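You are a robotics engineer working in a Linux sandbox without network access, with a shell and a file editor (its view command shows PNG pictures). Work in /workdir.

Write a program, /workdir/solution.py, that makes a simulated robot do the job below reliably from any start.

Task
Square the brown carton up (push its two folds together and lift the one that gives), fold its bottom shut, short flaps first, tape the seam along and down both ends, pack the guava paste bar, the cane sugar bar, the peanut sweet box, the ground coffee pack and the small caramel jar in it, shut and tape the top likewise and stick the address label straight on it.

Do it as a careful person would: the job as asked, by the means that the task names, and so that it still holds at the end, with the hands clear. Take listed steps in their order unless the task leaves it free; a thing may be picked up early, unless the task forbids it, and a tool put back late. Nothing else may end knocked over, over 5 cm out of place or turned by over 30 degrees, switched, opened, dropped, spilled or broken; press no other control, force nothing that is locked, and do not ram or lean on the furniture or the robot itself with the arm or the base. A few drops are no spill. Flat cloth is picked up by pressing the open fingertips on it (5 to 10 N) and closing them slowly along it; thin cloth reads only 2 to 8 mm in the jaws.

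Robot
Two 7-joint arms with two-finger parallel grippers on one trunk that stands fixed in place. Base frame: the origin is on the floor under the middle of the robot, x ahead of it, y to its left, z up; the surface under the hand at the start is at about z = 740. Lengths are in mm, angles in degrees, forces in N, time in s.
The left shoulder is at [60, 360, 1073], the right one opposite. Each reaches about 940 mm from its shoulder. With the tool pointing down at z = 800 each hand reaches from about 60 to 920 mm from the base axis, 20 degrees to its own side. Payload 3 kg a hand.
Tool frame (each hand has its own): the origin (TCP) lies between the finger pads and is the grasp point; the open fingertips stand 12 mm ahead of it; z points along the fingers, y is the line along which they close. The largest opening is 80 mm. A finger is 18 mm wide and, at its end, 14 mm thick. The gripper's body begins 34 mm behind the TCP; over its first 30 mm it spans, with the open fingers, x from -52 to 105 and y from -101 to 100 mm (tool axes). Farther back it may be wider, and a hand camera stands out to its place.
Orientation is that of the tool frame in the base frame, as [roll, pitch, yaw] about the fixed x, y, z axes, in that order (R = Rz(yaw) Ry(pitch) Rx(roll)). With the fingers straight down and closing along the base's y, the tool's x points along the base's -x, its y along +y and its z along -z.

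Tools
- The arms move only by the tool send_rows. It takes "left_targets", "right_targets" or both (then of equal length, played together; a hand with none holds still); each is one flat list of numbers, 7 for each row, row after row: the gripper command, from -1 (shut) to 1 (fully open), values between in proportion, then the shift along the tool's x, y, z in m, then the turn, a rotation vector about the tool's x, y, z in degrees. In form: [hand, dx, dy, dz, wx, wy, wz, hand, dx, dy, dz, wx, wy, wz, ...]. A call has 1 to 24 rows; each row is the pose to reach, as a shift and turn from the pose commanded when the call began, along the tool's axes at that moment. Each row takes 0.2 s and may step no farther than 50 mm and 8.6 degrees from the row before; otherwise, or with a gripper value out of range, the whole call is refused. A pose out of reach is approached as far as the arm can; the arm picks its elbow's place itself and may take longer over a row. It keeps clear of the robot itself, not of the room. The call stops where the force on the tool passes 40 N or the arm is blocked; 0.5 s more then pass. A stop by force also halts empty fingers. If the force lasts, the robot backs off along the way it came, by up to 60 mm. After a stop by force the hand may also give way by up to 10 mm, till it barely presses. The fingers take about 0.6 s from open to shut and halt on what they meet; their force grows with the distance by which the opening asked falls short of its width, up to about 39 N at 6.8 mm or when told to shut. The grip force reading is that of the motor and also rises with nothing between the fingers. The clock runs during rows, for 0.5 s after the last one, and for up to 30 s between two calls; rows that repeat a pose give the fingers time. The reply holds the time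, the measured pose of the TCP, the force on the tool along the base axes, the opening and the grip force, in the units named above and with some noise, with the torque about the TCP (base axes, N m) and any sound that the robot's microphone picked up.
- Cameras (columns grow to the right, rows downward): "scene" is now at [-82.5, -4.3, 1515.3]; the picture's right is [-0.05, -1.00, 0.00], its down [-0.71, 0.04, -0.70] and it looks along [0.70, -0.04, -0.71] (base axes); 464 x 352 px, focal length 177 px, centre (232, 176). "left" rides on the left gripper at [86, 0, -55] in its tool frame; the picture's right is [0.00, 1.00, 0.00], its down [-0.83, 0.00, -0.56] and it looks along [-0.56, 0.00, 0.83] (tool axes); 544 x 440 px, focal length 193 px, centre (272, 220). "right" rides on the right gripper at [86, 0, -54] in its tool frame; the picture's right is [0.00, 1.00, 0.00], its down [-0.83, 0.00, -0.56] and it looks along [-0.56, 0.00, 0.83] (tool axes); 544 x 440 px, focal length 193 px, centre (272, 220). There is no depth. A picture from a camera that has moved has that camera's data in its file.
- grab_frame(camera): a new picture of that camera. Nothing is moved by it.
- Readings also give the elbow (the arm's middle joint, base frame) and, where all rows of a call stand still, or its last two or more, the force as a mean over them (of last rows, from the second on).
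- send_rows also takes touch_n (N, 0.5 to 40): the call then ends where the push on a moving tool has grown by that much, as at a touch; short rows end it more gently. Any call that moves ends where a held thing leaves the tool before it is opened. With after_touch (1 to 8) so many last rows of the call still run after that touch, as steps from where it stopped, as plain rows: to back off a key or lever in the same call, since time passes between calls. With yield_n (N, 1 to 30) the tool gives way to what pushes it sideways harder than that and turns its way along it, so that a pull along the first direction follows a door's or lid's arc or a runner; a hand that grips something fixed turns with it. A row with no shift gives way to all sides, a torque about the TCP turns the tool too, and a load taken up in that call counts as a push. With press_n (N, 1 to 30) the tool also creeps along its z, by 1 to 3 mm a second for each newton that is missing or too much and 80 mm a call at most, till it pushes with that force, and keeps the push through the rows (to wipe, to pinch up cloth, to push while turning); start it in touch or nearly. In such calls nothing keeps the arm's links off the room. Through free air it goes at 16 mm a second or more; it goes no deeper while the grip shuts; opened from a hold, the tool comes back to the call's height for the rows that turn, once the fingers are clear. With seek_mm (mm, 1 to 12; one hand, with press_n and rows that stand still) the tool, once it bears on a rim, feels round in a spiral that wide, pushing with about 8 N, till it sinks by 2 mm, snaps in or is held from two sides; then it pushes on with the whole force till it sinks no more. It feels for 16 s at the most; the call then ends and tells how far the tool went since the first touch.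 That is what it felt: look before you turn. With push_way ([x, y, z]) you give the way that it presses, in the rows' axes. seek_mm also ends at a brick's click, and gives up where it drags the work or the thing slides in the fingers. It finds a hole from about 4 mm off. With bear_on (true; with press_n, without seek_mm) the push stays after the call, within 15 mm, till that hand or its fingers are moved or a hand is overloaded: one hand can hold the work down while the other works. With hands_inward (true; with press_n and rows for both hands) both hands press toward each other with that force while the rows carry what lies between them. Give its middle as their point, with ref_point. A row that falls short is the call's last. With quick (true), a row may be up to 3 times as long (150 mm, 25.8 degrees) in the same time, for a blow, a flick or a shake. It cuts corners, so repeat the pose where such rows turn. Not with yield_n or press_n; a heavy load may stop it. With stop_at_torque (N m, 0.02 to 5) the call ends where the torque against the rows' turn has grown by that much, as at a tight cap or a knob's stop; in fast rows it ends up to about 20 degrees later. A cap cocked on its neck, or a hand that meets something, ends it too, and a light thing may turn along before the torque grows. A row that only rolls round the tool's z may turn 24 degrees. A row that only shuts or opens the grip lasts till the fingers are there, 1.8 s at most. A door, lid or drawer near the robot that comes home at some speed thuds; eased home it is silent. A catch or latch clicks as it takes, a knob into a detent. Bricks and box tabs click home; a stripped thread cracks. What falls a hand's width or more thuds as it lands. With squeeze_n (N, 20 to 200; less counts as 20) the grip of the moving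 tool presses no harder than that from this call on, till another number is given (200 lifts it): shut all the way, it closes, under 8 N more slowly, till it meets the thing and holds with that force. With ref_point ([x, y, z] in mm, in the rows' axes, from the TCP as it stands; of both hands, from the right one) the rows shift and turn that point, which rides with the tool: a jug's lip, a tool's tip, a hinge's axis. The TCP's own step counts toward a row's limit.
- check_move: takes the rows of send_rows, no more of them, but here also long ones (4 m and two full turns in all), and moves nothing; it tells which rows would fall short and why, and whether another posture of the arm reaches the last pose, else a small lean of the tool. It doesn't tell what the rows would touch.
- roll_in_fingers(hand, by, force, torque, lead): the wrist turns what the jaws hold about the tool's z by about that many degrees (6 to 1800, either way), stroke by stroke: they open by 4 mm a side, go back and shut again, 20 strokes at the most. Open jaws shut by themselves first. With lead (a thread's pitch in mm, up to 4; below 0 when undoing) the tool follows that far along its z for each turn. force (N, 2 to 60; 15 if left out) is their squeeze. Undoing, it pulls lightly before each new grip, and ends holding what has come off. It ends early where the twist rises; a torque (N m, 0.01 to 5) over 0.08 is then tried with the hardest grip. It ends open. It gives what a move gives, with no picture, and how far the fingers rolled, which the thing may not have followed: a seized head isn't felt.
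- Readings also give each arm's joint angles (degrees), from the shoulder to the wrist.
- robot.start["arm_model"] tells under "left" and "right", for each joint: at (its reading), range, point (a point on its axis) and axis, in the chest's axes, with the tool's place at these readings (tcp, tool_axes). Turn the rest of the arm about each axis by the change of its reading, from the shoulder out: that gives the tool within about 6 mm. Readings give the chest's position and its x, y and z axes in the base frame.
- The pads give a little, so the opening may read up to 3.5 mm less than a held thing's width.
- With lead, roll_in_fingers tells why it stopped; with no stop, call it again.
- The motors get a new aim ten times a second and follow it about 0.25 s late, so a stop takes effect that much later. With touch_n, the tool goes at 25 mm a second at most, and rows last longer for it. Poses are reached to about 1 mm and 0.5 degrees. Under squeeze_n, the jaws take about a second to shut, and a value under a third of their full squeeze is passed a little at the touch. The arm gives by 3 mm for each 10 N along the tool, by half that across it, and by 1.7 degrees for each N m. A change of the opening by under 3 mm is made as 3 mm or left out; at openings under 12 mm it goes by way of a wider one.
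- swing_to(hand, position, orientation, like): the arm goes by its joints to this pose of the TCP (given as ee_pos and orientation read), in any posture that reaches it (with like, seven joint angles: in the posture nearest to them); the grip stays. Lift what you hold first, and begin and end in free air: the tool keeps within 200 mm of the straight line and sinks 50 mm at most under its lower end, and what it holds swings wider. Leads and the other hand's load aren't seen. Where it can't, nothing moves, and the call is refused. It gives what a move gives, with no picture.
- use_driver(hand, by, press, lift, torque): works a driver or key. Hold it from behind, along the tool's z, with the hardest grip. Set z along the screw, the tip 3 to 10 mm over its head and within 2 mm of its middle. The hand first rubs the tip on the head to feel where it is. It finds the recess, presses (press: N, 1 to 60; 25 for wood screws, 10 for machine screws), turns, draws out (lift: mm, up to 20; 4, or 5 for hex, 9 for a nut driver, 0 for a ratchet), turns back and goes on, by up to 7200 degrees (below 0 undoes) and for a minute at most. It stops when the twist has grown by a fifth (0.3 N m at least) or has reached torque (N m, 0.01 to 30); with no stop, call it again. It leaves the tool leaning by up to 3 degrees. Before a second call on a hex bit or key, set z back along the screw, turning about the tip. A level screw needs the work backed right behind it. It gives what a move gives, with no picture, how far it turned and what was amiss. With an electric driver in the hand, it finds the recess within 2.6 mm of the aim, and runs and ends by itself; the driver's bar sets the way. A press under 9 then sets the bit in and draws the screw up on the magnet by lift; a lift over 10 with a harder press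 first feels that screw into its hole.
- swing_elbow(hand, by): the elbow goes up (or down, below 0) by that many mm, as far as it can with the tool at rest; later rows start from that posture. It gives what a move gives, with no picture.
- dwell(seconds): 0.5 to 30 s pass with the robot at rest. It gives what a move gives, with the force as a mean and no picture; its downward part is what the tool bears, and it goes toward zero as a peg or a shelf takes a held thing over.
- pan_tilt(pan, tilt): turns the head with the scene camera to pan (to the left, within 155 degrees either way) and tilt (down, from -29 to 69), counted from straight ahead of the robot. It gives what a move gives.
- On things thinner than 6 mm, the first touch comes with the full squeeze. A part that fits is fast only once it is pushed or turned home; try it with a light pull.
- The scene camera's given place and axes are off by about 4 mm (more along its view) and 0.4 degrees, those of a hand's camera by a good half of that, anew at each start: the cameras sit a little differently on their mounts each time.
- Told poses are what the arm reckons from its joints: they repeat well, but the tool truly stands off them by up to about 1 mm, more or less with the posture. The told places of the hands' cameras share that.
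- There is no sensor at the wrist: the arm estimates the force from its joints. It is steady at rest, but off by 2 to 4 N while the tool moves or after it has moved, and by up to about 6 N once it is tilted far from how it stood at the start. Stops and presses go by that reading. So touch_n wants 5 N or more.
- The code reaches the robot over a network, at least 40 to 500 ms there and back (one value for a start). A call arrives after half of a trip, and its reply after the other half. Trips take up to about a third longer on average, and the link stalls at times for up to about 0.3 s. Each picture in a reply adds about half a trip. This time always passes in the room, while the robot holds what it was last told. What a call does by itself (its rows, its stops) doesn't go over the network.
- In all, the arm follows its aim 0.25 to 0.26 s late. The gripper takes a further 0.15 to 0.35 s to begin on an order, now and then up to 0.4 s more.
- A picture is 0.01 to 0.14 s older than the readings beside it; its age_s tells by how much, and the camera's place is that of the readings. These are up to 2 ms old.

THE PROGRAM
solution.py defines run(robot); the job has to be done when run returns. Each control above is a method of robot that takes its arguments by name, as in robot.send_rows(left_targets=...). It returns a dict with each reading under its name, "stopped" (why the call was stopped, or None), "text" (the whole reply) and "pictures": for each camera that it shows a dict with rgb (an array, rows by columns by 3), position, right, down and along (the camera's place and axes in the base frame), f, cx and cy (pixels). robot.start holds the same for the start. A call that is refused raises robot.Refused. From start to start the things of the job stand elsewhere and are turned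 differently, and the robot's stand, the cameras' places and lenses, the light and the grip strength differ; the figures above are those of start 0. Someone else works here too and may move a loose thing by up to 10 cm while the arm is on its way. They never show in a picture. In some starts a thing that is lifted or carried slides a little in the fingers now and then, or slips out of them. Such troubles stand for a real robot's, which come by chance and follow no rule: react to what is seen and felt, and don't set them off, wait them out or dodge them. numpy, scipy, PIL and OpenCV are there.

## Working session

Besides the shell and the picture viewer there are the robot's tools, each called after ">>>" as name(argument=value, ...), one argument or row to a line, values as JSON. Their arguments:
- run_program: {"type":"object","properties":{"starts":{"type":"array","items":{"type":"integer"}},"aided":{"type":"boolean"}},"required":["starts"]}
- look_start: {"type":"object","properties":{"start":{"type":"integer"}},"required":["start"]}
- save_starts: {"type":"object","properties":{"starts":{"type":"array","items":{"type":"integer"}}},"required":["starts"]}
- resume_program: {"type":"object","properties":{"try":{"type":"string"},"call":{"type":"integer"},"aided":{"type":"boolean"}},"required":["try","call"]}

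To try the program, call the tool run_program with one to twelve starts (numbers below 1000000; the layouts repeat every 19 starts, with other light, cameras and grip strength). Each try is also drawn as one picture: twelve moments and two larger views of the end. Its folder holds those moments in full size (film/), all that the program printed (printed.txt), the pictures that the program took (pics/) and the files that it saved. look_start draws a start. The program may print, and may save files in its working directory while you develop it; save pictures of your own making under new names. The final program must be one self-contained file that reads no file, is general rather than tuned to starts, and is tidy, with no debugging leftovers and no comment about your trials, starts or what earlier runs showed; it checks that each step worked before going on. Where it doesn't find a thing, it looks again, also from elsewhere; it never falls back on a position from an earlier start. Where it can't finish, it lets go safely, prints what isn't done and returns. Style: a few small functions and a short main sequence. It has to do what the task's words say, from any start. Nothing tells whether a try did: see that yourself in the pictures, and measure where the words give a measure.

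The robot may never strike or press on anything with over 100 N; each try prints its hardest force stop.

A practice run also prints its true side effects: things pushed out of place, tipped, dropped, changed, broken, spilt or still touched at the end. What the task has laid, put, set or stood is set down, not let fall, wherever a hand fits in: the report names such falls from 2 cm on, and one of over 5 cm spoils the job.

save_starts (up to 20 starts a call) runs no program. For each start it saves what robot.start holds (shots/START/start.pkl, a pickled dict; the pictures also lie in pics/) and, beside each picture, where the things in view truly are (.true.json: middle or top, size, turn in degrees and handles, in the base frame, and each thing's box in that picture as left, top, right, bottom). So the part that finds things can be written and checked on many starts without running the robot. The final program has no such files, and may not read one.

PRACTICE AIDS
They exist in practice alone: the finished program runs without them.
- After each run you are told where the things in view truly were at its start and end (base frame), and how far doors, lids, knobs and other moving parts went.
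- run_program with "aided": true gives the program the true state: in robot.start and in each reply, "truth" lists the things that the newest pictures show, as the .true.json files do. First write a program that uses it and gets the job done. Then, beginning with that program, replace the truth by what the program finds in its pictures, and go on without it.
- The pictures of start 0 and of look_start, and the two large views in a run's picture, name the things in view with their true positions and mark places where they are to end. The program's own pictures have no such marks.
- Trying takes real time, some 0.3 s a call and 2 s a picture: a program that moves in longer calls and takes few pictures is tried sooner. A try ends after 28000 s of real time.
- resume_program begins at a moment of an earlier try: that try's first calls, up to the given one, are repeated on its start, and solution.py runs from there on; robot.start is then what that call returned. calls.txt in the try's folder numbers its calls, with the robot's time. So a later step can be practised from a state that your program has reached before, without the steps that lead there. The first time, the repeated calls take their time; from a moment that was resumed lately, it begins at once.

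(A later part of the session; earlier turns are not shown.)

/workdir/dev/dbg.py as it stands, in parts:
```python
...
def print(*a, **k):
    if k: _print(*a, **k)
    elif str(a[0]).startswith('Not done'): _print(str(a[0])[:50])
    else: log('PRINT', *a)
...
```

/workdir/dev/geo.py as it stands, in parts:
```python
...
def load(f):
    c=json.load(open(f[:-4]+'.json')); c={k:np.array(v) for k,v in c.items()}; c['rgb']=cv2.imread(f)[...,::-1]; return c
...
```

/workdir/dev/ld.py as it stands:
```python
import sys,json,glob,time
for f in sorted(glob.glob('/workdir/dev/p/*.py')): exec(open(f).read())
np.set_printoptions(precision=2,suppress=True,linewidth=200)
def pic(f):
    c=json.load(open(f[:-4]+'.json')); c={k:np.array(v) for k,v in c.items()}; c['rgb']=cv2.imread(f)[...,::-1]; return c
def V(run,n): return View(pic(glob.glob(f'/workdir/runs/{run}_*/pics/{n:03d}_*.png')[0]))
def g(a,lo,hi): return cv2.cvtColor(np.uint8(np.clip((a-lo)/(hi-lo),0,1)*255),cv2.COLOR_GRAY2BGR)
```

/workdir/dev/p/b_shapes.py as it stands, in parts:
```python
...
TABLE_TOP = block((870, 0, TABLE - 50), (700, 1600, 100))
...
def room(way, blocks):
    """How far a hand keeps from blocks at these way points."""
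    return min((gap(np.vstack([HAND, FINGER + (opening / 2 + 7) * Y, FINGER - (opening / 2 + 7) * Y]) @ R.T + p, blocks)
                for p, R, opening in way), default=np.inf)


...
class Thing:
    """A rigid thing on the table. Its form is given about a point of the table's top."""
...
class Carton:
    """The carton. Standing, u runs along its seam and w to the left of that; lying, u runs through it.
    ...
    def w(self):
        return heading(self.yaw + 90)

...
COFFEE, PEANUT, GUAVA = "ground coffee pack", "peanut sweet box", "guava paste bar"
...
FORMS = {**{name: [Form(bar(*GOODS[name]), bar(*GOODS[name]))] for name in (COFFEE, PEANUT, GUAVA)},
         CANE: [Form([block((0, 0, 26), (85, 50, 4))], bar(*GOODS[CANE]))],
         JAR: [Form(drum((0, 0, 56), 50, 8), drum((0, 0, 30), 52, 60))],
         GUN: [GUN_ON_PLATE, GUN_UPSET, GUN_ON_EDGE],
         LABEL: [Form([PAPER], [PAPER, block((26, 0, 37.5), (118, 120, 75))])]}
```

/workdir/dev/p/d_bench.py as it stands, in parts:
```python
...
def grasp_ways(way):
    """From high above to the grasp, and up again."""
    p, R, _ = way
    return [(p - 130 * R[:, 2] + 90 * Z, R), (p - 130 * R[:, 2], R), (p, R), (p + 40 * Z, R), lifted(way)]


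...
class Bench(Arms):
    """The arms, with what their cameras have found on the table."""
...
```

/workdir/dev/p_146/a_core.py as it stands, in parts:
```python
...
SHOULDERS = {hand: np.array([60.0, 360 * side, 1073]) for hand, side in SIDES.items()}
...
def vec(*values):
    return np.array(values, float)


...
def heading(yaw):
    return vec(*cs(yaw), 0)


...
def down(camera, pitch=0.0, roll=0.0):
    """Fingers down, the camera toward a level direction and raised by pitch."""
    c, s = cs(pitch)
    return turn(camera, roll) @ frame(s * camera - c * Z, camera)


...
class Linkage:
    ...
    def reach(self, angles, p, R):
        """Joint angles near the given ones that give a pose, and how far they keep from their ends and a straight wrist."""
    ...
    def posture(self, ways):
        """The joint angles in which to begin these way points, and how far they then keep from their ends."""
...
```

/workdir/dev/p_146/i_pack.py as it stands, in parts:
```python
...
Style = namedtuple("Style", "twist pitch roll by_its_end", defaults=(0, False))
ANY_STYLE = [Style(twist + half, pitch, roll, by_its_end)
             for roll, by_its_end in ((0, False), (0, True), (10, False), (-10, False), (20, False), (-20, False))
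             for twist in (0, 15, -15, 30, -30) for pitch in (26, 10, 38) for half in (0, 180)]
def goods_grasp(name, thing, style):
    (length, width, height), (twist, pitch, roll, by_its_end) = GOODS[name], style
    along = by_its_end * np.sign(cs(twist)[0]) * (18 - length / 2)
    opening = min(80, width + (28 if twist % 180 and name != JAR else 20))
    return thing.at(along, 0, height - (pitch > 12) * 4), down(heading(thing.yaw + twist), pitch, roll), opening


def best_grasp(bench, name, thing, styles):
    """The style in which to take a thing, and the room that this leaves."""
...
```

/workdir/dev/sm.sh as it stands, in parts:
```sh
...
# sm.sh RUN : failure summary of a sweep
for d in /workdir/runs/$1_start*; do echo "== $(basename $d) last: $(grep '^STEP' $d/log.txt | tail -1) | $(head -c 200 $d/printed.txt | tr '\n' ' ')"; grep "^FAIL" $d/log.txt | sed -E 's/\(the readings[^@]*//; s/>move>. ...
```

View /tmp/v.png

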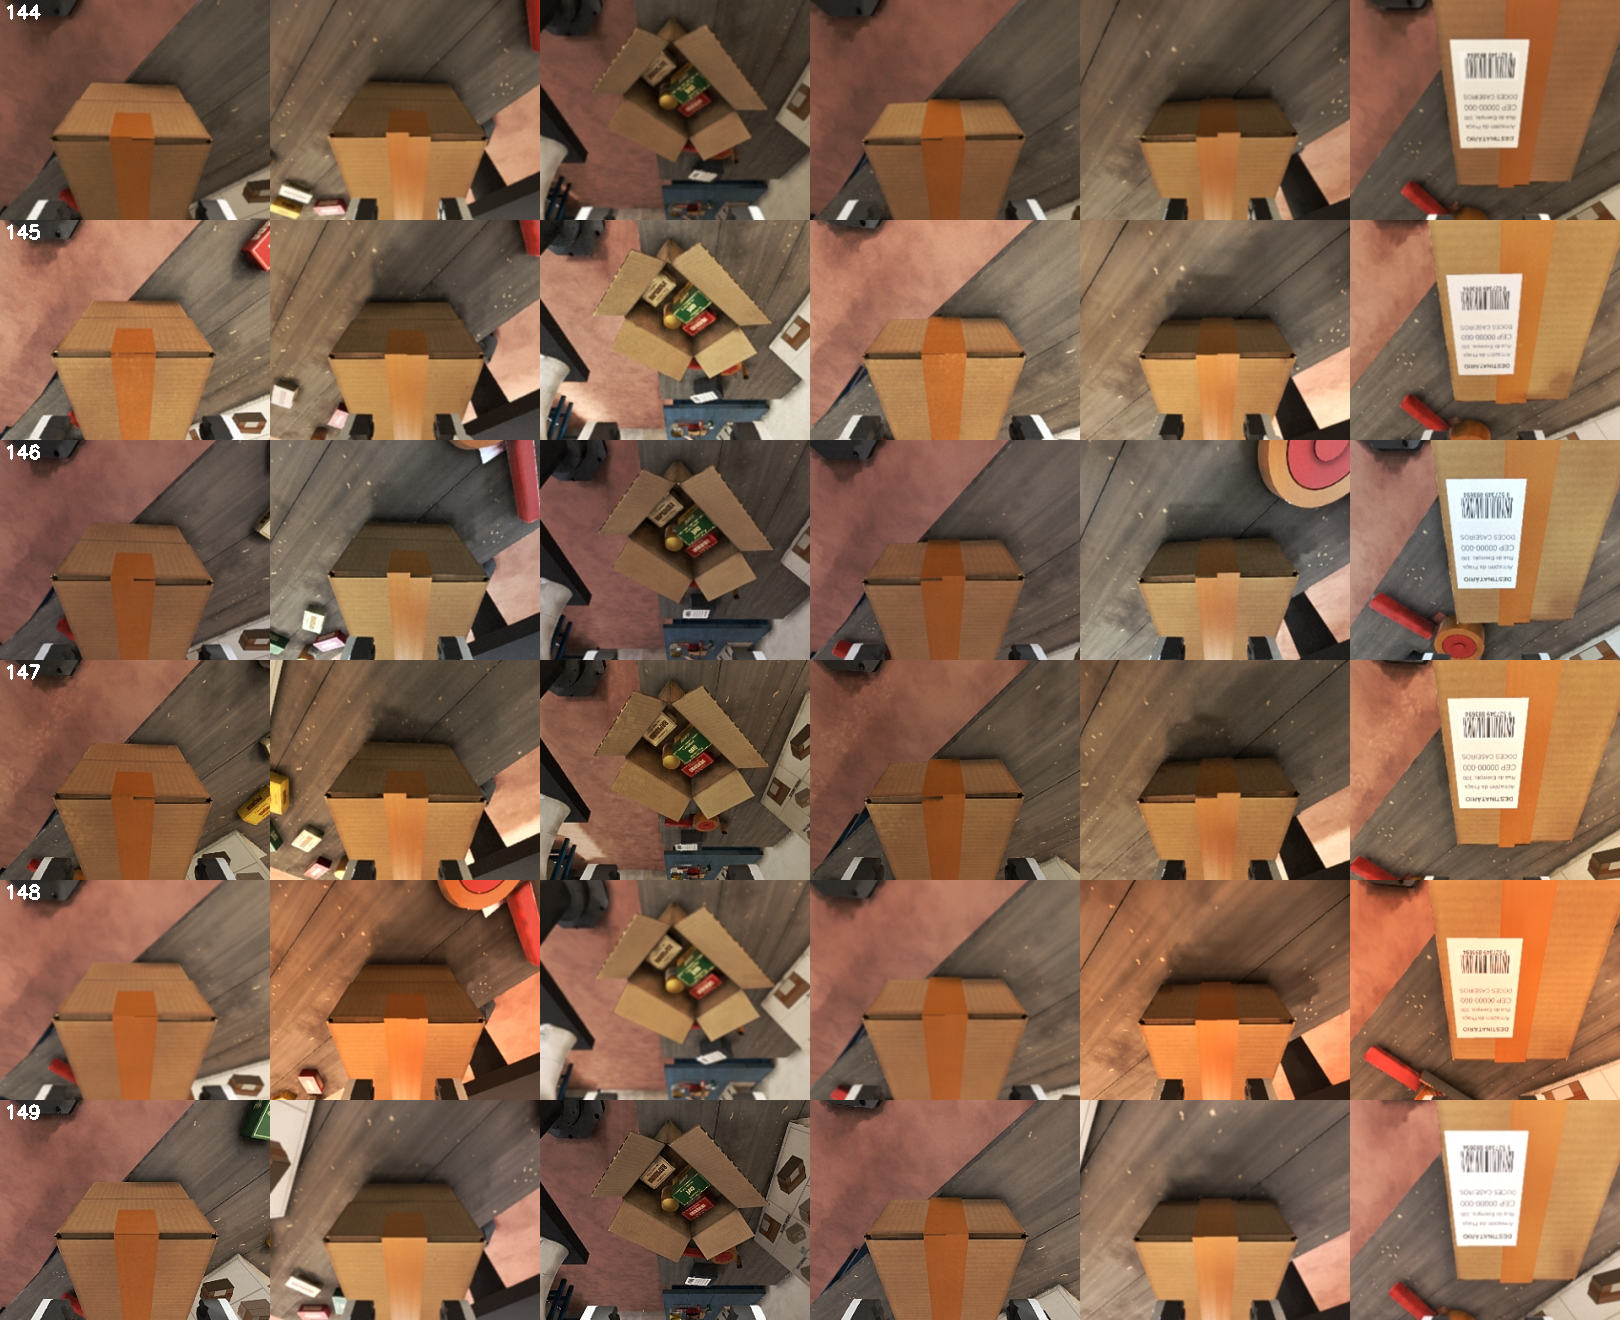

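```bash
cd /workdir/dev; ls /workdir/runs | head -12; ls /workdir/runs/00[1-4]_*/pics | head -40; python3 - <<'E'
import glob,json,numpy as np
out=[]
for f in glob.glob('/workdir/runs/0[0-1]*/pics/*.json'):
    if 'true' in f: continue
    c=json.load(open(f)); a=np.array(c['along']); p=np.array(c['position'])
    if a[0]>0.75 and 'scene' not in f: out.append((f,p.round(),a.round(2)))
for o in out[:10]: print(o)
E
```

```text
002_start1
003_start0
004_start0
005_start0
006_start0
007_start17
008_start17
009_start17
010_start17
011_start17
012_start17
013_start17
/workdir/runs/002_start1/pics:
000_left.json
000_left.png
000_right.json
000_right.png
000_scene.json
000_scene.png

/workdir/runs/003_start0/pics:
000_left.json
000_left.png
000_right.json
000_right.png
000_scene.json
000_scene.png
002_scene.json
002_scene.png
004_right.json
004_right.png
006_right.json
006_right.png
009_right.json
009_right.png
011_right.json
011_right.png
015_right.json
015_right.png
017_right.json
017_right.png
020_right.json
020_right.png
023_right.json
023_right.png

/workdir/runs/004_start0/pics:
000_left.json
000_left.png
000_right.json
000_right.png
000_scene.json
('/workdir/runs/003_start0/pics/011_right.json', array([759.,  47., 997.]), array([ 0.94, -0.  , -0.35]))
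('/workdir/runs/003_start0/pics/004_right.json', array([ 750.,   54., 1003.]), array([ 0.93, -0.  , -0.38]))
('/workdir/runs/003_start0/pics/009_right.json', array([ 750.,   54., 1002.]), array([ 0.93, -0.  , -0.38]))
('/workdir/runs/003_start0/pics/006_right.json', array([ 750.,   54., 1003.]), array([ 0.93, -0.  , -0.38]))
```

```bash
cd /workdir/dev; python3 -c "
import cv2
a=cv2.imread('/workdir/runs/003_start0/pics/011_right.png');cv2.imwrite('/tmp/a.png',cv2.resize(a[:300],None,fx=2.4,fy=2.4,interpolation=cv2.INTER_CUBIC))"
```

```text
(no output)
```

View /tmp/a.png

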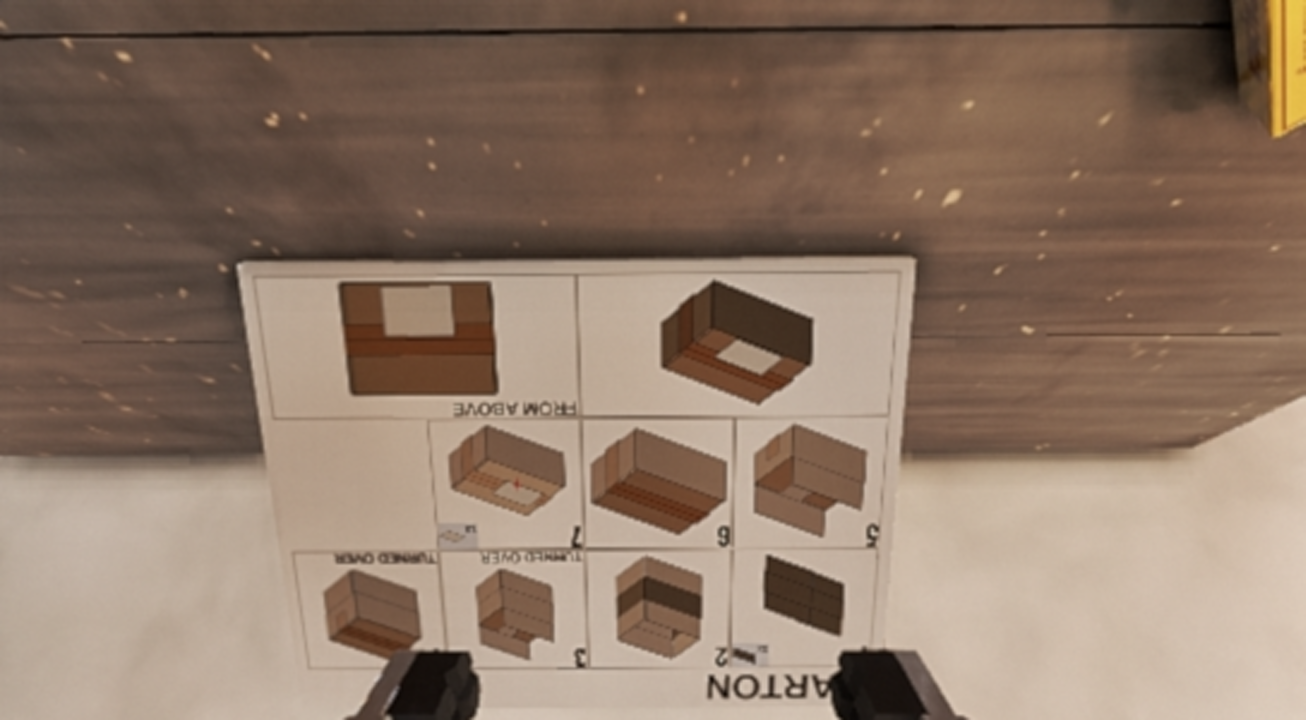

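```bash
cd /workdir/runs; ls -d 1[0-4]*_start* | awk -F_ '{print $1}' | uniq -c | awk '$1>3{printf "%s(%s) ",$2,$1}'; echo; for d in 109_* 114_* 119_* 12*_* 131_* 134_* 146_*; do [ -f $d/log.txt ] && grep -q "^STEP 0" $d/log.txt && grep "^FAIL" $d/log.txt | sed -E 's/\(the readings[^@]*//; s/>move>.*//; s/>go>.*//; s/Failed //; s/stopped in row [0-9]+//; s/the force on the tool passed its limit at//; s/pack the [a-z ]*(bar|box|pack|jar)/pack/; s/^FAIL [0-9]+//; s/; the commanded pose[^@]*//' | cut -c1-130 | sort -u | sed "s/$/ #${d#*start}/"; done | awk -F' #' '{a[$1]=a[$1]" "$2} END{for(k in a) print k" :"a[k]}' | sort
```

```text
105(4) 106(6) 107(4) 109(6) 114(6) 118(6) 121(6) 131(12) 134(12) 146(12) 
 find the things not to be seen: small caramel jar @ survey>find : 104 107
 fold the long bottom flaps  (left hand): the arm was blocked (hand on something outside)@ shut_long_flaps>fold_long_flaps>fold : 101
 fold the long bottom flaps a pose was out of reach @ shut_long_flaps>fold_long_flaps>fold : 102 103 105 106
 fold the long top flaps  (left hand): the arm was blocked (hand on something outside)@ shut_long_flaps>fold_long_flaps>fold : 105
 fold the long top flaps a pose was out of reach @ shut_long_flaps>fold_long_flaps>fold : 103 105 106
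 fold the short top flaps  (left hand):  40 N @ shut_short_flaps>fold_short_flaps : 114 121 124
 fold the short top flaps  (right hand):  43 N @ shut_short_flaps>fold_short_flaps : 106
 fold the short top flaps  (right hand):  45 N @ shut_short_flaps>fold_short_flaps : 106
 lay the label on it  (right hand):  40 N @ place_label>take_label>grip : 141
 make room it slipped out of the fingers @ make_room>bring_into_the_open>carry : 120
 make room something is in the way of the fingers @ make_room>bring_into_the_open>lift_goods>take>require : 98 154
 make room the fingers have missed @ make_room>bring_into_the_open>lift_goods>take>require : 97
 pack Refused it found no way there; nothing moved @ pack>bring_into_the_open>carry>swing>call>call>f>call>_answer : 98
 pack Refused it found no way there; nothing moved @ pack>bring_into_the_open>lift_goods>approach>approach>swing : 119
 pack Refused it found no way there; nothing moved @ pack>swing : 115
 pack Slipped it slipped out of the fingers @ pack : 116
 pack Slipped it slipped out of the fingers @ pack>bring_into_the_open>bring_into_the_open>lift_goods>shift : 119
 pack Slipped it slipped out of the fingers @ pack>lift_goods>shift : 97 103
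 pack Slipped it slipped out of the fingers @ pack>swing : 115
 pack a pose was out of reach @ pack>bring_into_the_open>lift_goods>take : 119 122 127 141
 pack a pose was out of reach @ pack>swing : 96
 pack it slipped out of the fingers @ pack : 123 131 132
 pack it slipped out of the fingers @ pack>bring_into_the_open>carry : 136
 pack it slipped out of the fingers @ pack>bring_into_the_open>carry>swing : 121
 pack it slipped out of the fingers @ pack>bring_into_the_open>lift_goods>shift : 141
 pack it slipped out of the fingers @ pack>bring_into_the_open>shift : 123 138
 pack it slipped out of the fingers @ pack>lift_goods>shift : 149
 pack it slipped out of the fingers @ pack>swing : 145 149
 pack something is in the way of the fingers @ pack>bring_into_the_open>lift_goods>take>require : 131 138
 pack something is in the way of the fingers @ pack>lift_goods>take>require : 105 119 132 153
 pack something is under it @ pack>set_down>require : 131
 pack the fingers have missed @ pack>bring_into_the_open>lift_goods>take>require : 119
 pack the fingers have missed @ pack>lift_goods>take : 123 125 127 146 150
 pack the fingers have missed @ pack>lift_goods>take>require : 103
 press the label on the label does not lie straight on the carton @ press_label_on>require : 138
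 press the label on the label is not on the carton @ stick_label>check_label>require : 116 117
 press the label on the label is not straight @ stick_label>check_label>require : 116 117
 put the gun back the tape gun does not stay in its place @ return_gun>shift_gun>hold_gun>approach>approach : 148
 spread the long bottom flaps the carton does not look as it should @ spread_long_flaps>measure_carton : 114 117
 spread the long bottom flaps the long flaps do not stay spread @ spread_long_flaps>require : 97 114 117 130
 square the carton up  (left hand):  40 N @ square_up>open_out : 96 123
 square the carton up  (right hand):  40 N @ square_up>open_out : 119 123 141 143 150
 square the carton up  (right hand):  40 N @ square_up>open_out>press : 151
 stick the label on a pose was out of reach @ stick_label>lay_label : 97
 stick the label on a pose was out of reach @ stick_label>take_label>approach>swing : 97
 stick the label on the address label does not stay in its place @ stick_label>take_label>approach : 97
 tape the bottom  (right hand):  40 N @ tape_shut>take_gun>shift_gun>hold_gun>approach : 101
 tape the bottom  (right hand):  40 N @ tape_shut>take_gun>shift_gun>hold_gun>take : 101
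 tape the bottom  (right hand):  45 N @ tape_shut>take_gun>shift_gun>hold_gun>take : 101
 tape the bottom  (right hand):  47 N @ tape_shut>put_gun_down : 116
 tape the bottom  (right hand):  61 N @ tape_shut>take_gun>shift_gun>hold_gun>take : 101
 tape the bottom Refused it found no way there; nothing moved @ tape_shut>check_tape>swing>call>call>f>call>_answer : 101 99
 tape the bottom Refused it found no way there; nothing moved @ tape_shut>lay_out_for_taping>find_gun>turn_gun_over>shift_gun>hold : 143
 tape the bottom Refused it found no way there; nothing moved @ tape_shut>tape_far_end>swing : 137 140
 tape the bottom Slipped it slipped out of the fingers @ tape_shut>lay_out_for_taping>find_gun>turn_gun_over : 119
 tape the bottom Slipped it slipped out of the fingers @ tape_shut>take_gun : 99
 tape the bottom Slipped it slipped out of the fingers @ tape_shut>tape_far_end : 101 119
 tape the bottom a pose was out of reach @ tape_shut>tape_far_end>go : 101
 tape the bottom an end is not taped @ tape_shut>check_tape>require : 105
 tape the bottom it slipped out of the fingers @ tape_shut>take_gun : 127
 tape the bottom it slipped out of the fingers @ tape_shut>take_gun>shift : 131
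 tape the bottom it slipped out of the fingers @ tape_shut>tape_far_end : 137 143
 tape the bottom the carton does not look as it should @ tape_shut>check_tape>measure_carton : 100
 tape the bottom the fingers have missed @ tape_shut>lay_out_for_taping>find_gun>turn_gun_over>shift_gun>hold_gun>take : 143
 tape the bottom the roller finds no wall @ tape_shut>tape_far_end>g>feel_wall>require : 127
 tape the bottom the tape has not taken hold @ tape_shut>tape_far_end>require : 118 137
 tape the top Slipped it slipped out of the fingers @ tape_shut>take_gun : 114
 tape the top not to be seen: tape gun @ tape_shut>lay_out_for_taping>find_gun>find : 114
 turn the carton over it slipped out of the fingers @ turn_over>shift_carton>carry_between : 120 134
```

```bash
cd /workdir/runs; for d in 131_start122 131_start127 134_start141; do echo == $d; grep -c "^FAIL" $d/log.txt; awk '/^STEP 1[2-6] /{c=1} /^STEP 17/{c=0} c' $d/log.txt | grep -B6 "out of reach @" | grep -v "^FIT.*card\|let_go\|park>\|measure_carton\|^PRINT\|lookouts\|^--" | cut -c1-250 | head -24; done
```

```text
== 131_start122
1
  251 t513 approach>swing l[860 334 963] F[-4 0 -1] w59.6 q[1 43 -4 79 49 43 98]
  252 t514 approach>approach l[861 334 873] F[-4 -1 1] w72.6
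FIT 253 peanut s 0.99 918 268 -87 | err -0.5 -3.0 -0.4 tilt 0
FELT room peanut 2
  254 t516 lift_goods>take l[904 289 801] F[-2 1 0] w72.6
  255 t518 lift_goods>take l[913 271 774] F[-5 -1 -1] w72.6 left hand out of reach, approached as far as the arm can: row 8 (row 8: the arm is stretched; short by 6.0 mm and 0.0 degrees)
FAIL 14 pack the peanut sweet box Failed a pose was out of reach @ pack>bring_into_the_open>lift_goods>take>move><genexpr>>play>call>call>require
== 131_start127
10
FIT 387 peanut s 0.95 960 339 -9 | err -0.5 5.0 1.9 tilt 0
  389 t784 approach>swing l[904 348 977] F[-1 -2 1] w65.0 q[-1 49 3 66 3 38 -191]
  390 t786 approach>approach l[904 348 886] F[-1 -3 -1] w65.0
FIT 391 peanut s 1.00 962 332 -12 | err 0.5 -1.5 -0.7 tilt 0
FELT room peanut 156
  392 t787 lift_goods>take l[938 336 813] F[0 -3 -1] w65.0 left hand out of reach, approached as far as the arm can: row 3 (row 3: the arm is stretched; short by 10.0 mm and 0.0 degrees)
FAIL 14 pack the peanut sweet box Failed a pose was out of reach @ pack>bring_into_the_open>lift_goods>take>move><genexpr>>play>call>call>require
FIT 413 peanut s 0.95 961 338 -8 | err -0.2 4.5 2.9 tilt 0
  415 t844 approach>swing l[904 347 977] F[0 -2 0] w65.0 q[-1 49 2 66 3 39 -190]
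  416 t845 approach>approach l[905 346 887] F[0 -3 0] w65.0
FIT 417 peanut s 1.00 962 333 -12 | err 0.5 -1.2 -0.5 tilt 0
FELT room peanut 156
  418 t847 lift_goods>take l[939 338 815] F[0 -2 0] w65.0 left hand out of reach, approached as far as the arm can: row 3 (row 3: the arm is stretched; short by 9.0 mm and 0.0 degrees)
FAIL 14 pack the peanut sweet box Failed a pose was out of reach @ pack>bring_into_the_open>lift_goods>take>move><genexpr>>play>call>call>require
FIT 439 peanut s 0.94 960 339 -9 | err -1.0 5.0 2.1 tilt 0
  441 t905 approach>swing l[904 348 977] F[-1 -2 1] w65.0 q[-1 49 2 67 4 38 -191]
  442 t906 approach>approach l[904 347 887] F[-1 -2 -1] w65.0
FIT 443 peanut s 1.00 961 332 -11 | err 0.0 -1.5 -0.1 tilt 0
FELT room peanut 155
  444 t908 lift_goods>take l[939 337 814] F[0 -2 0] w65.0 left hand out of reach, approached as far as the arm can: row 3 (row 3: the arm is stretched; short by 9.0 mm and 0.0 degrees)
FAIL 14 pack the peanut sweet box Failed a pose was out of reach @ pack>bring_into_the_open>lift_goods>take>move><genexpr>>play>call>call>require
FIT 465 peanut s 0.96 960 338 -10 | err -1.0 4.0 1.4 tilt 0
  467 t961 approach>swing l[904 348 977] F[-1 -2 0] w65.0 q[-1 49 3 66 4 39 -192]
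  468 t963 approach>approach l[904 347 887] F[-1 -2 0] w65.0
== 134_start141
7
  283 t581 approach>swing l[865 331 962] F[1 1 1] w59.6 q[-13 45 15 78 32 40 104]
  284 t582 approach>approach l[864 329 873] F[0 -1 0] w72.7
FIT 285 peanut s 0.98 920 266 -87 | err 1.5 -4.8 -0.2 tilt 0
FELT room peanut 2
  286 t584 lift_goods>take l[906 287 801] F[-1 0 0] w72.7
  287 t586 lift_goods>take l[914 271 777] F[1 -1 -1] w72.7 left hand out of reach, approached as far as the arm can: row 8 (row 8: the arm is stretched; short by 6.0 mm and 0.0 degrees)
FAIL 14 pack the peanut sweet box Failed a pose was out of reach @ pack>bring_into_the_open>lift_goods>take>move><genexpr>>play>require
  310 t638 approach>swing l[859 329 963] F[-1 0 1] w72.7 q[2 42 -4 79 49 43 98]
  311 t640 approach>approach l[860 328 872] F[1 -1 2] w72.7
FIT 312 peanut s 0.98 920 266 -87 | err 2.2 -4.5 0.4 tilt 0
FELT room peanut 2
  313 t641 lift_goods>take l[906 287 801] F[1 -1 2] w72.7
  314 t643 lift_goods>take l[915 272 778] F[2 0 1] w72.7 left hand out of reach, approached as far as the arm can: row 7 (row 7: the arm is stretched; short by 6.0 mm and 0.0 degrees)
FAIL 14 pack the peanut sweet box Failed a pose was out of reach @ pack>bring_into_the_open>lift_goods>take>move><genexpr>>play>require
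  337 t693 approach>swing l[864 331 962] F[1 0 1] w72.7 q[-13 45 15 77 32 41 103]
  338 t694 approach>approach l[864 332 874] F[0 2 2] w72.7
FIT 339 peanut s 0.99 919 266 -87 | err 1.2 -3.5 -1.0 tilt 0
FELT room peanut 2
  340 t697 lift_goods>take l[906 287 801] F[0 -2 -1] w72.7
  341 t699 lift_goods>take l[915 272 778] F[1 -2 1] w72.7 left hand out of reach, approached as far as the arm can: row 7 (row 7: the arm is stretched; short by 6.0 mm and 0.0 degrees)
FAIL 14 pack the peanut sweet box Failed a pose was out of reach @ pack>bring_into_the_open>lift_goods>take>move><genexpr>>play>require
  364 t752 approach>swing l[857 328 962] F[1 0 1] w72.7 q[2 42 -5 80 50 42 98]
  365 t753 approach>approach l[858 328 873] F[1 0 2] w72.7
FIT 366 peanut s 0.98 919 266 -87 | err 1.2 -3.5 -0.8 tilt 0
```

```bash
cd /workdir/dev; cat > t59.py <<'E'
from ld import *
import pickle
S=pickle.load(open('/workdir/shots/0/start.pkl','rb'))
class Rb: start=S
B=Bench(Rb()); L=B.linkage['left']
B.carton=Carton(626,-25,-45,'upright',90,-50,-50,-50,-50)
th=Thing(919,267,-87,FORMS[PEANUT][0]); B.things={PEANUT:th}
st,cl=best_grasp(B,PEANUT,th,ANY_STYLE); print(st,cl)
way=goods_grasp(PEANUT,th,st); print(way[0])
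def q(p,R):
    a,_=L.posture(grasp_ways((p,R,0))[:2]); return L.reach(a,p,R)
def wr(p,R):
    # shoulder to wrist distance
    d=p-100*R[:,2]-107*R[:,2]-SHOULDERS['left']; ax=d@R[:,2]; return np.hypot(ax,np.linalg.norm(d-ax*R[:,2])-88)
print(q(*way[:2]),wr(*way[:2])); print(q(vec(914,271,777),way[1]),wr(vec(914,271,777),way[1]))
R=down(heading(-12),38); print(q(vec(938,336,813),R),wr(vec(938,336,813),R))
R=down(heading(-12),26); print(q(vec(938,336,813),R),wr(vec(938,336,813),R))
res=[]
for tw,half,pitch,roll,end in product((0,15,-15,30,-30,38,-38),(0,180),(10,26,38,46),(0,10,-10,20,-20,26,-26),(False,True)):
    s=Style(tw+half,pitch,roll,end); w=goods_grasp(PEANUT,th,s); r=room([w],[TABLE_TOP])
    if r>0 and wr(*w[:2])<725: res.append((round(wr(*w[:2])),round(r,1),s))
for r in sorted(res)[:14]: print(r, round(L.posture(grasp_ways(goods_grasp(PEANUT,th,r[2])))[1]))
E
python3 t59.py; awk '/^STEP 14 /{c=1} /^STEP 15/{c=0} c' /workdir/runs/134_start141/log.txt | grep "take \|take>\|FAIL" | cut -c1-170 | tail -12
```

```text
Style(twist=30, pitch=38, roll=10, by_its_end=False) 3.019341604037788
[919. 267. 770.]
(array([-2.62, 79.52, 14.46, 44.79, 27.18, 31.27, 95.8 ]), np.float64(14.790647159363338)) 709.468353978747
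(array([-3.64, 76.05, 14.87, 50.27, 28.36, 29.58, 94.21]), np.float64(20.265403490131874)) 702.7927597873381
(array([  -9.4 ,   74.48,   18.44,   53.66,  -15.08,   16.86, -189.09]), np.float64(19.91283495541873)) 699.1796322289119
(array([  -6.15,   81.37,   19.76,   34.16,  -17.21,   40.7 , -188.74]), np.float64(4.164164068122261)) 718.4992410024206
(697, np.float64(6.6), Style(twist=38, pitch=46, roll=10, by_its_end=True)) 22
(699, np.float64(6.6), Style(twist=38, pitch=46, roll=10, by_its_end=False)) 21
(700, np.float64(6.5), Style(twist=38, pitch=38, roll=10, by_its_end=True)) 20
(703, np.float64(6.5), Style(twist=38, pitch=38, roll=10, by_its_end=False)) 18
(705, np.float64(6.6), Style(twist=30, pitch=46, roll=10, by_its_end=True)) 18
(706, np.float64(1.6), Style(twist=0, pitch=10, roll=26, by_its_end=True)) 19
(707, np.float64(6.5), Style(twist=30, pitch=38, roll=10, by_its_end=True)) 17
(707, np.float64(6.6), Style(twist=30, pitch=46, roll=10, by_its_end=False)) 17
(707, np.float64(15.2), Style(twist=38, pitch=46, roll=0, by_its_end=True)) 16
(709, np.float64(1.6), Style(twist=0, pitch=10, roll=26, by_its_end=False)) 17
(709, np.float64(6.5), Style(twist=30, pitch=38, roll=10, by_its_end=False)) 15
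(709, np.float64(15.2), Style(twist=38, pitch=46, roll=0, by_its_end=False)) 15
(711, np.float64(6.7), Style(twist=38, pitch=26, roll=10, by_its_end=True)) 6
(713, np.float64(15.0), Style(twist=38, pitch=38, roll=0, by_its_end=True)) 11
  340 t697 lift_goods>take l[906 287 801] F[0 -2 -1] w72.7
  341 t699 lift_goods>take l[915 272 778] F[1 -2 1] w72.7 left hand out of reach, approached as far as the arm can: row 7 (row 7: the arm is stretched; short by 6.0 mm an
FAIL 14 pack the peanut sweet box Failed a pose was out of reach @ pack>bring_into_the_open>lift_goods>take>move><genexpr>>play>require
  367 t754 lift_goods>take l[905 288 802] F[0 -1 0] w72.7
  368 t756 lift_goods>take l[914 271 777] F[-1 -3 -1] w72.7 left hand out of reach, approached as far as the arm can: row 8 (row 8: the arm is stretched; short by 5.0 mm 
FAIL 14 pack the peanut sweet box Failed a pose was out of reach @ pack>bring_into_the_open>lift_goods>take>move><genexpr>>play>require
  394 t810 lift_goods>take l[904 285 801] F[0 -1 0] w72.7
  395 t814 lift_goods>take l[915 266 771] F[-1 -1 1] w72.7
  396 t816 take>grip l[915 266 771] F[-1 -1 1] w44.9
  417 t851 lift_goods>take l[750 445 805] F[0 1 2] w64.8
  418 t853 lift_goods>take l[750 424 770] F[-1 0 -1] w64.8
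  419 t855 take>grip l[750 424 770] F[-1 0 -1] w44.7
```

```bash
cd /workdir/dev; ls p; wc -l p/*; cat p/a_core.py
```

```text
a_core.py
b_shapes.py
c_see.py
d_bench.py
e_square.py
f_flaps.py
g_tape.py
h_flip.py
i_pack.py
j_label.py
k_main.py
  292 p/a_core.py
  151 p/b_shapes.py
  153 p/c_see.py
  148 p/d_bench.py
  152 p/e_square.py
  104 p/f_flaps.py
  294 p/g_tape.py
   79 p/h_flip.py
  107 p/i_pack.py
   82 p/j_label.py
   66 p/k_main.py
 1628 total
"""Make up a carton, pack it, tape it shut and label it with a two-armed robot.

Lengths are in mm, angles in degrees and forces in N, in the robot's base frame.
A way point is (position, rotation, jaw opening); a None or missing entry stays as it is.
"""
from collections import namedtuple
from contextlib import suppress
from dataclasses import dataclass, replace
from functools import partial
from itertools import product

import cv2
import numpy as np
from scipy.ndimage import binary_erosion, binary_fill_holes
from scipy.spatial.transform import Rotation

X, Y, Z = np.eye(3)
TABLE = 740.0
SIDES = {"left": 1, "right": -1}
SHOULDERS = {hand: np.array([60.0, 360 * side, 1073]) for hand, side in SIDES.items()}
RESTS = {hand: np.array([620.0, 330 * side, 1100]) for hand, side in SIDES.items()}


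class Failed(Exception):
    """A step did not work."""


def require(condition, complaint):
    if not condition:
        raise Failed(complaint)


# ---------------------------------------------------------------- geometry

def vec(*values):
    return np.array(values, float)


def unit(v):
    return v / np.linalg.norm(v)


def cs(angle):
    return np.cos(np.radians(angle)), np.sin(np.radians(angle))


def heading(yaw):
    return vec(*cs(yaw), 0)


def bearing(v):
    return np.degrees(np.arctan2(v[1], v[0]))


def turn(axis, angle):
    return cv2.Rodrigues(axis * np.radians(angle))[0]


def frame(z, x):
    """Axes with that z, and x as near to the given one as it can be."""
    z = unit(z)
    x = unit(x - z * (x @ z))
    return np.column_stack([x, np.cross(z, x), z])


def down(camera, pitch=0.0, roll=0.0):
    """Fingers down, the camera toward a level direction and raised by pitch."""
    c, s = cs(pitch)
    return turn(camera, roll) @ frame(s * camera - c * Z, camera)


def raised(point, height):
    return (point[0] + height * Z, *point[1:])


def steps(start, end, step):
    return np.linspace(start, end, int(np.ceil(abs(end - start) / step)) + 1)


def roomiest(options, clearance, enough):
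    """The first option that leaves room enough, else the one that leaves most."""
    tried = []
    for option in options:
        tried.append((clearance(option), option))
        if tried[-1][0] >= enough:
            break
    return max(tried, key=lambda result: result[0])[1]


# ---------------------------------------------------------------- the arms

class Linkage:
    """An arm's joints, after the robot's own model of them."""

    def __init__(self, start, hand):
        model, chest = start["arm_model"][hand], vec(*start["chest position"])
        self.hand, self.zero, self.axes = hand, vec(*model["at"]), np.array(model["axis"], float)
        self.points, self.tcp, self.tool = model["point"] + chest, model["tcp"] + chest, np.transpose(model["tool_axes"])
        self.low, self.high = np.transpose(model["range"])
        self.low[3] = 30  # the elbow is as good as stretched there
        self.low[4], self.high[4] = -105, 105  # farther on, the wrist has flipped over

    def forward(self, angles):
        """The tool's pose, and how each joint moves it."""
        R, shift, points, axes = np.eye(3), np.zeros(3), [], []
        for point, axis, angle in zip(self.points, self.axes, angles - self.zero):
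            points.append(R @ point + shift)
            axes.append(R @ axis)
            R = turn(axes[-1], angle) @ R
            shift = points[-1] - R @ point
        p = R @ self.tcp + shift
        return p, R @ self.tool, np.vstack([np.cross(axes, p - points).T / 300, np.transpose(axes)])

    def reach(self, angles, p, R):
        """Joint angles near the given ones that give a pose, and how far they keep from their ends and a straight wrist."""
        for _ in range(20):
            there, axes, jacobian = self.forward(angles)
            error = np.r_[(p - there) / 300, cv2.Rodrigues(R @ axes.T)[0].ravel()]
            if np.linalg.norm(error) < 0.004:
                return angles, min(*(angles - self.low), *(self.high - angles), 8 + abs(angles[5]))
            push = np.linalg.solve(jacobian @ jacobian.T + 0.001 * np.eye(6), error)
            angles = angles + np.degrees(jacobian.T @ push) * min(1, 0.4 / np.linalg.norm(error))
        return angles, -90

    def usual(self, p, R, swivel=0):
        """Roughly the joint angles for a pose with the elbow up, or swivelled aside."""
        azimuth = -SIDES[self.hand] * bearing(p - 200 * R[:, 2] - SHOULDERS[self.hand])
        last = azimuth + SIDES[self.hand] * bearing(-R[:, 0])
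        return vec(azimuth - 0.7 * swivel, 25, swivel, 105, 0, 60, (last + 225) % 360 - 225)

    def posture(self, ways):
        """The joint angles in which to begin these way points, and how far they then keep from their ends."""
        def trial(swivel):
            results = [(self.usual(*ways[0][:2], swivel), 90)]
            for way in ways:
                results.append(self.reach(results[-1][0], *way[:2]))
            return results[1][0], min(margin for _, margin in results)

        return roomiest(map(trial, (0, 35, -35)), lambda result: result[1], 20)


class Arms:
    """Leads the hands through way points and keeps the newest readings."""

    def __init__(self, robot):
        self.robot, self.last, self.sounds, self.fallen = robot, robot.start, [], False
        self.linkage = {hand: Linkage(robot.start, hand) for hand in SIDES}
        self.aim = {hand: (*self.pose(hand), 0 if self.last[hand + "_finger_force"] > 8
                           else self.width(hand)) for hand in SIDES}

    def pose(self, hand):
        angles = self.last[hand + "_orientation"]
        return (vec(*self.last[hand + "_ee_pos"]),
                Rotation.from_euler("xyz", angles, degrees=True).as_matrix())

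    def force(self, hand):
        return vec(*self.last[hand + "_force"])

    def width(self, hand):
        return min(80.0, self.last[hand + "_width"])

    def call(self, tool, hands, **arguments):
        """Use a tool that moves. True if it ended at a touch that was asked for."""
        self.last = getattr(self.robot, tool)(**arguments)
        text, stopped = self.last["text"], self.last["stopped"] or ""
        for line in text.splitlines():
            if line.startswith("heard:"):
                self.sounds += line[6:].replace(",", " ").split()
        for hand in hands:
            self.aim[hand] = (*self.pose(hand), self.aim[hand][2])
        if "left the tool" in stopped:
            self.fallen = True
            raise Failed("it slipped out of the fingers")
        if "as much as was asked" in stopped:
            return True
        require(not stopped, stopped)
        return False

    def play(self, paths, **options):
        """Send way points, one for each row, as one call."""
        before = dict(self.aim)
        for hand, path in paths.items():
            origin, axes, _ = before[hand]
            options[hand + "_targets"] = [round(float(value), 6) for p, R, opening in path for value in (
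                opening / 40 - 1, *axes.T @ (p - origin) / 1000,
                *Rotation.from_matrix(axes.T @ R).as_rotvec(degrees=True))]
            self.aim[hand] = path[-1]
        if self.call("send_rows", paths, **options):
            return True
        for hand, path in paths.items():
            p, R, opening = path[-1]
            (there, axes), force = self.pose(hand), self.force(hand)
            if "out of reach" in self.last["text"]:
                require(np.linalg.norm(there - p) < 8 and np.trace(axes.T @ R) > 2.995, "a pose was out of reach")
            elif "press_n" in options:
                way = before[hand][1] @ options.get("push_way", Z)
                self.aim[hand] = (there + way * max(0, -force @ way) / 2.7, R, opening)
            elif np.linalg.norm(there - p) < 15 and (
                    np.linalg.norm(p - before[hand][0]) < 60 or np.linalg.norm(force) > 5):
                self.aim[hand] = path[-1]
        return False

    def move(self, left=None, right=None, step=35.0, swivel=7.5, **options):
        """Go through way points in straight lines, step and swivel being the most for a row."""
        goals = {hand: way if isinstance(way, list) else [way]
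                 for hand, way in (("left", left), ("right", right)) if way is not None}
        paths = {hand: [self.aim[hand]] for hand in goals}
        for i in range(max(map(len, goals.values()))):
            legs = {}
            for hand, way in goals.items():
                start, given = paths[hand][-1], (*way[min(i, len(way) - 1)], None, None)
                p, R, opening = (old if new is None else new for old, new in zip(start, given))
                legs[hand] = (start, p - start[0], Rotation.from_matrix(start[1].T @ R).as_rotvec(), opening)
            rows = int(np.ceil(max(max(1, np.linalg.norm(shift) / step, np.degrees(np.linalg.norm(spin)) / swivel)
                                   for _, shift, spin, _ in legs.values()) - 1e-6))
            for (hand, (start, shift, spin, opening)), k in product(legs.items(), np.arange(1, rows + 1) / rows):
                paths[hand].append((start[0] + k * shift, start[1] @ Rotation.from_rotvec(k * spin).as_matrix(), opening))
        return any(self.play({hand: path[i:i + 24] for hand, path in paths.items()}, **options)
                   for i in range(1, len(paths[hand]), 24))

    def shift(self, hand, by, **options):
        return self.move(**{hand: (self.aim[hand][0] + by,)}, **options)

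    def grip(self, hand, opening):
        self.move(**{hand: [(None, None, opening)] * 5})

    def press(self, hand, force, way, rows=8, **options):
        """Creep along a direction until the hand pushes with that force."""
        self.move(**{hand: [self.aim[hand]] * rows}, **self.pushing(hand, force, way), **options)

    def rub(self, hand, by, force, way, **options):
        """Shift the hand while it pushes along another direction."""
        self.shift(hand, by, **self.pushing(hand, force, way), **options)

    def pushing(self, hand, force, way):
        return dict(press_n=force, push_way=(self.aim[hand][1].T @ way).tolist())

    def withdraw(self, hand):
        """Go up and over to the hand's own side, as far as the arm gets without turning the hand."""
        p = self.aim[hand][0]
        nearer = p - 40 * unit((p - SHOULDERS[hand]) * (1, 1, 0)) * (p[2] > 900)
        height = np.clip(p[2] + 100, 1080, max(1200, p[2]))
        for place in (nearer, RESTS[hand]):
            with suppress(Failed):
                self.move(**{hand: (vec(*place[:2], height),)}, step=20)

    def swing(self, hand, position, rotation, like=None):
        """Go to a pose in free air by the joints, if need be by way of the hand's resting place."""
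        def go(p, R, posture):
            self.call("swing_to", [hand], hand=hand, position=p.tolist(), like=[*map(float, posture)],
                      orientation=Rotation.from_matrix(R).as_euler("xyz", degrees=True).tolist())

        linkage = self.linkage[hand]
        like = linkage.usual(position, rotation) if like is None else like
        try:
            go(position, rotation, like)
        except self.robot.Refused:
            self.withdraw(hand)
            now, rest = vec(*self.last[hand + "_joint angles"]), linkage.posture([(RESTS[hand], down(-X))])[0]
            for angles in np.linspace(now, rest, 2 + int(abs(now - rest).max() / 70))[1:]:
                (x, y, z), R, _ = linkage.forward(angles)
                with suppress(self.robot.Refused):
                    go(vec(x, y, max(z, 1050)), R, angles)
            go(position, rotation, like)

    def carry(self, hand, position, rotation):
        """Go to a pose in a straight line if the joints allow it, else up and round by the joints."""
        p, R, _ = self.aim[hand]
        angles, spin = vec(*self.last[hand + "_joint angles"]), cv2.Rodrigues(R.T @ rotation)[0]
        for k in np.linspace(0, 1, 9)[1:]:
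            angles, margin = self.linkage[hand].reach(angles, p + k * (position - p), R @ cv2.Rodrigues(k * spin)[0])
            if margin < 8:
                self.move(**{hand: lifted(self.aim[hand])})
                self.swing(hand, position + 120 * Z, rotation)
                break
        self.move(**{hand: (position, rotation)})

    def lower(self, hand, position):
        """Go down to a place, or until the load stands on something."""
        for _ in range(4):
            height = self.aim[hand][0][2]
            if not self.move(**{hand: (position,)}, step=5, touch_n=10) or self.aim[hand][0][2] > height - 3:
                return

    def elbow(self, hand, height):
        self.call("swing_elbow", [], hand=hand, by=float(height - self.last[hand + "_elbow"][2]))

    def park(self, *hands):
        for hand in hands or SIDES:
            self.swing(hand, RESTS[hand], down(-X))
```

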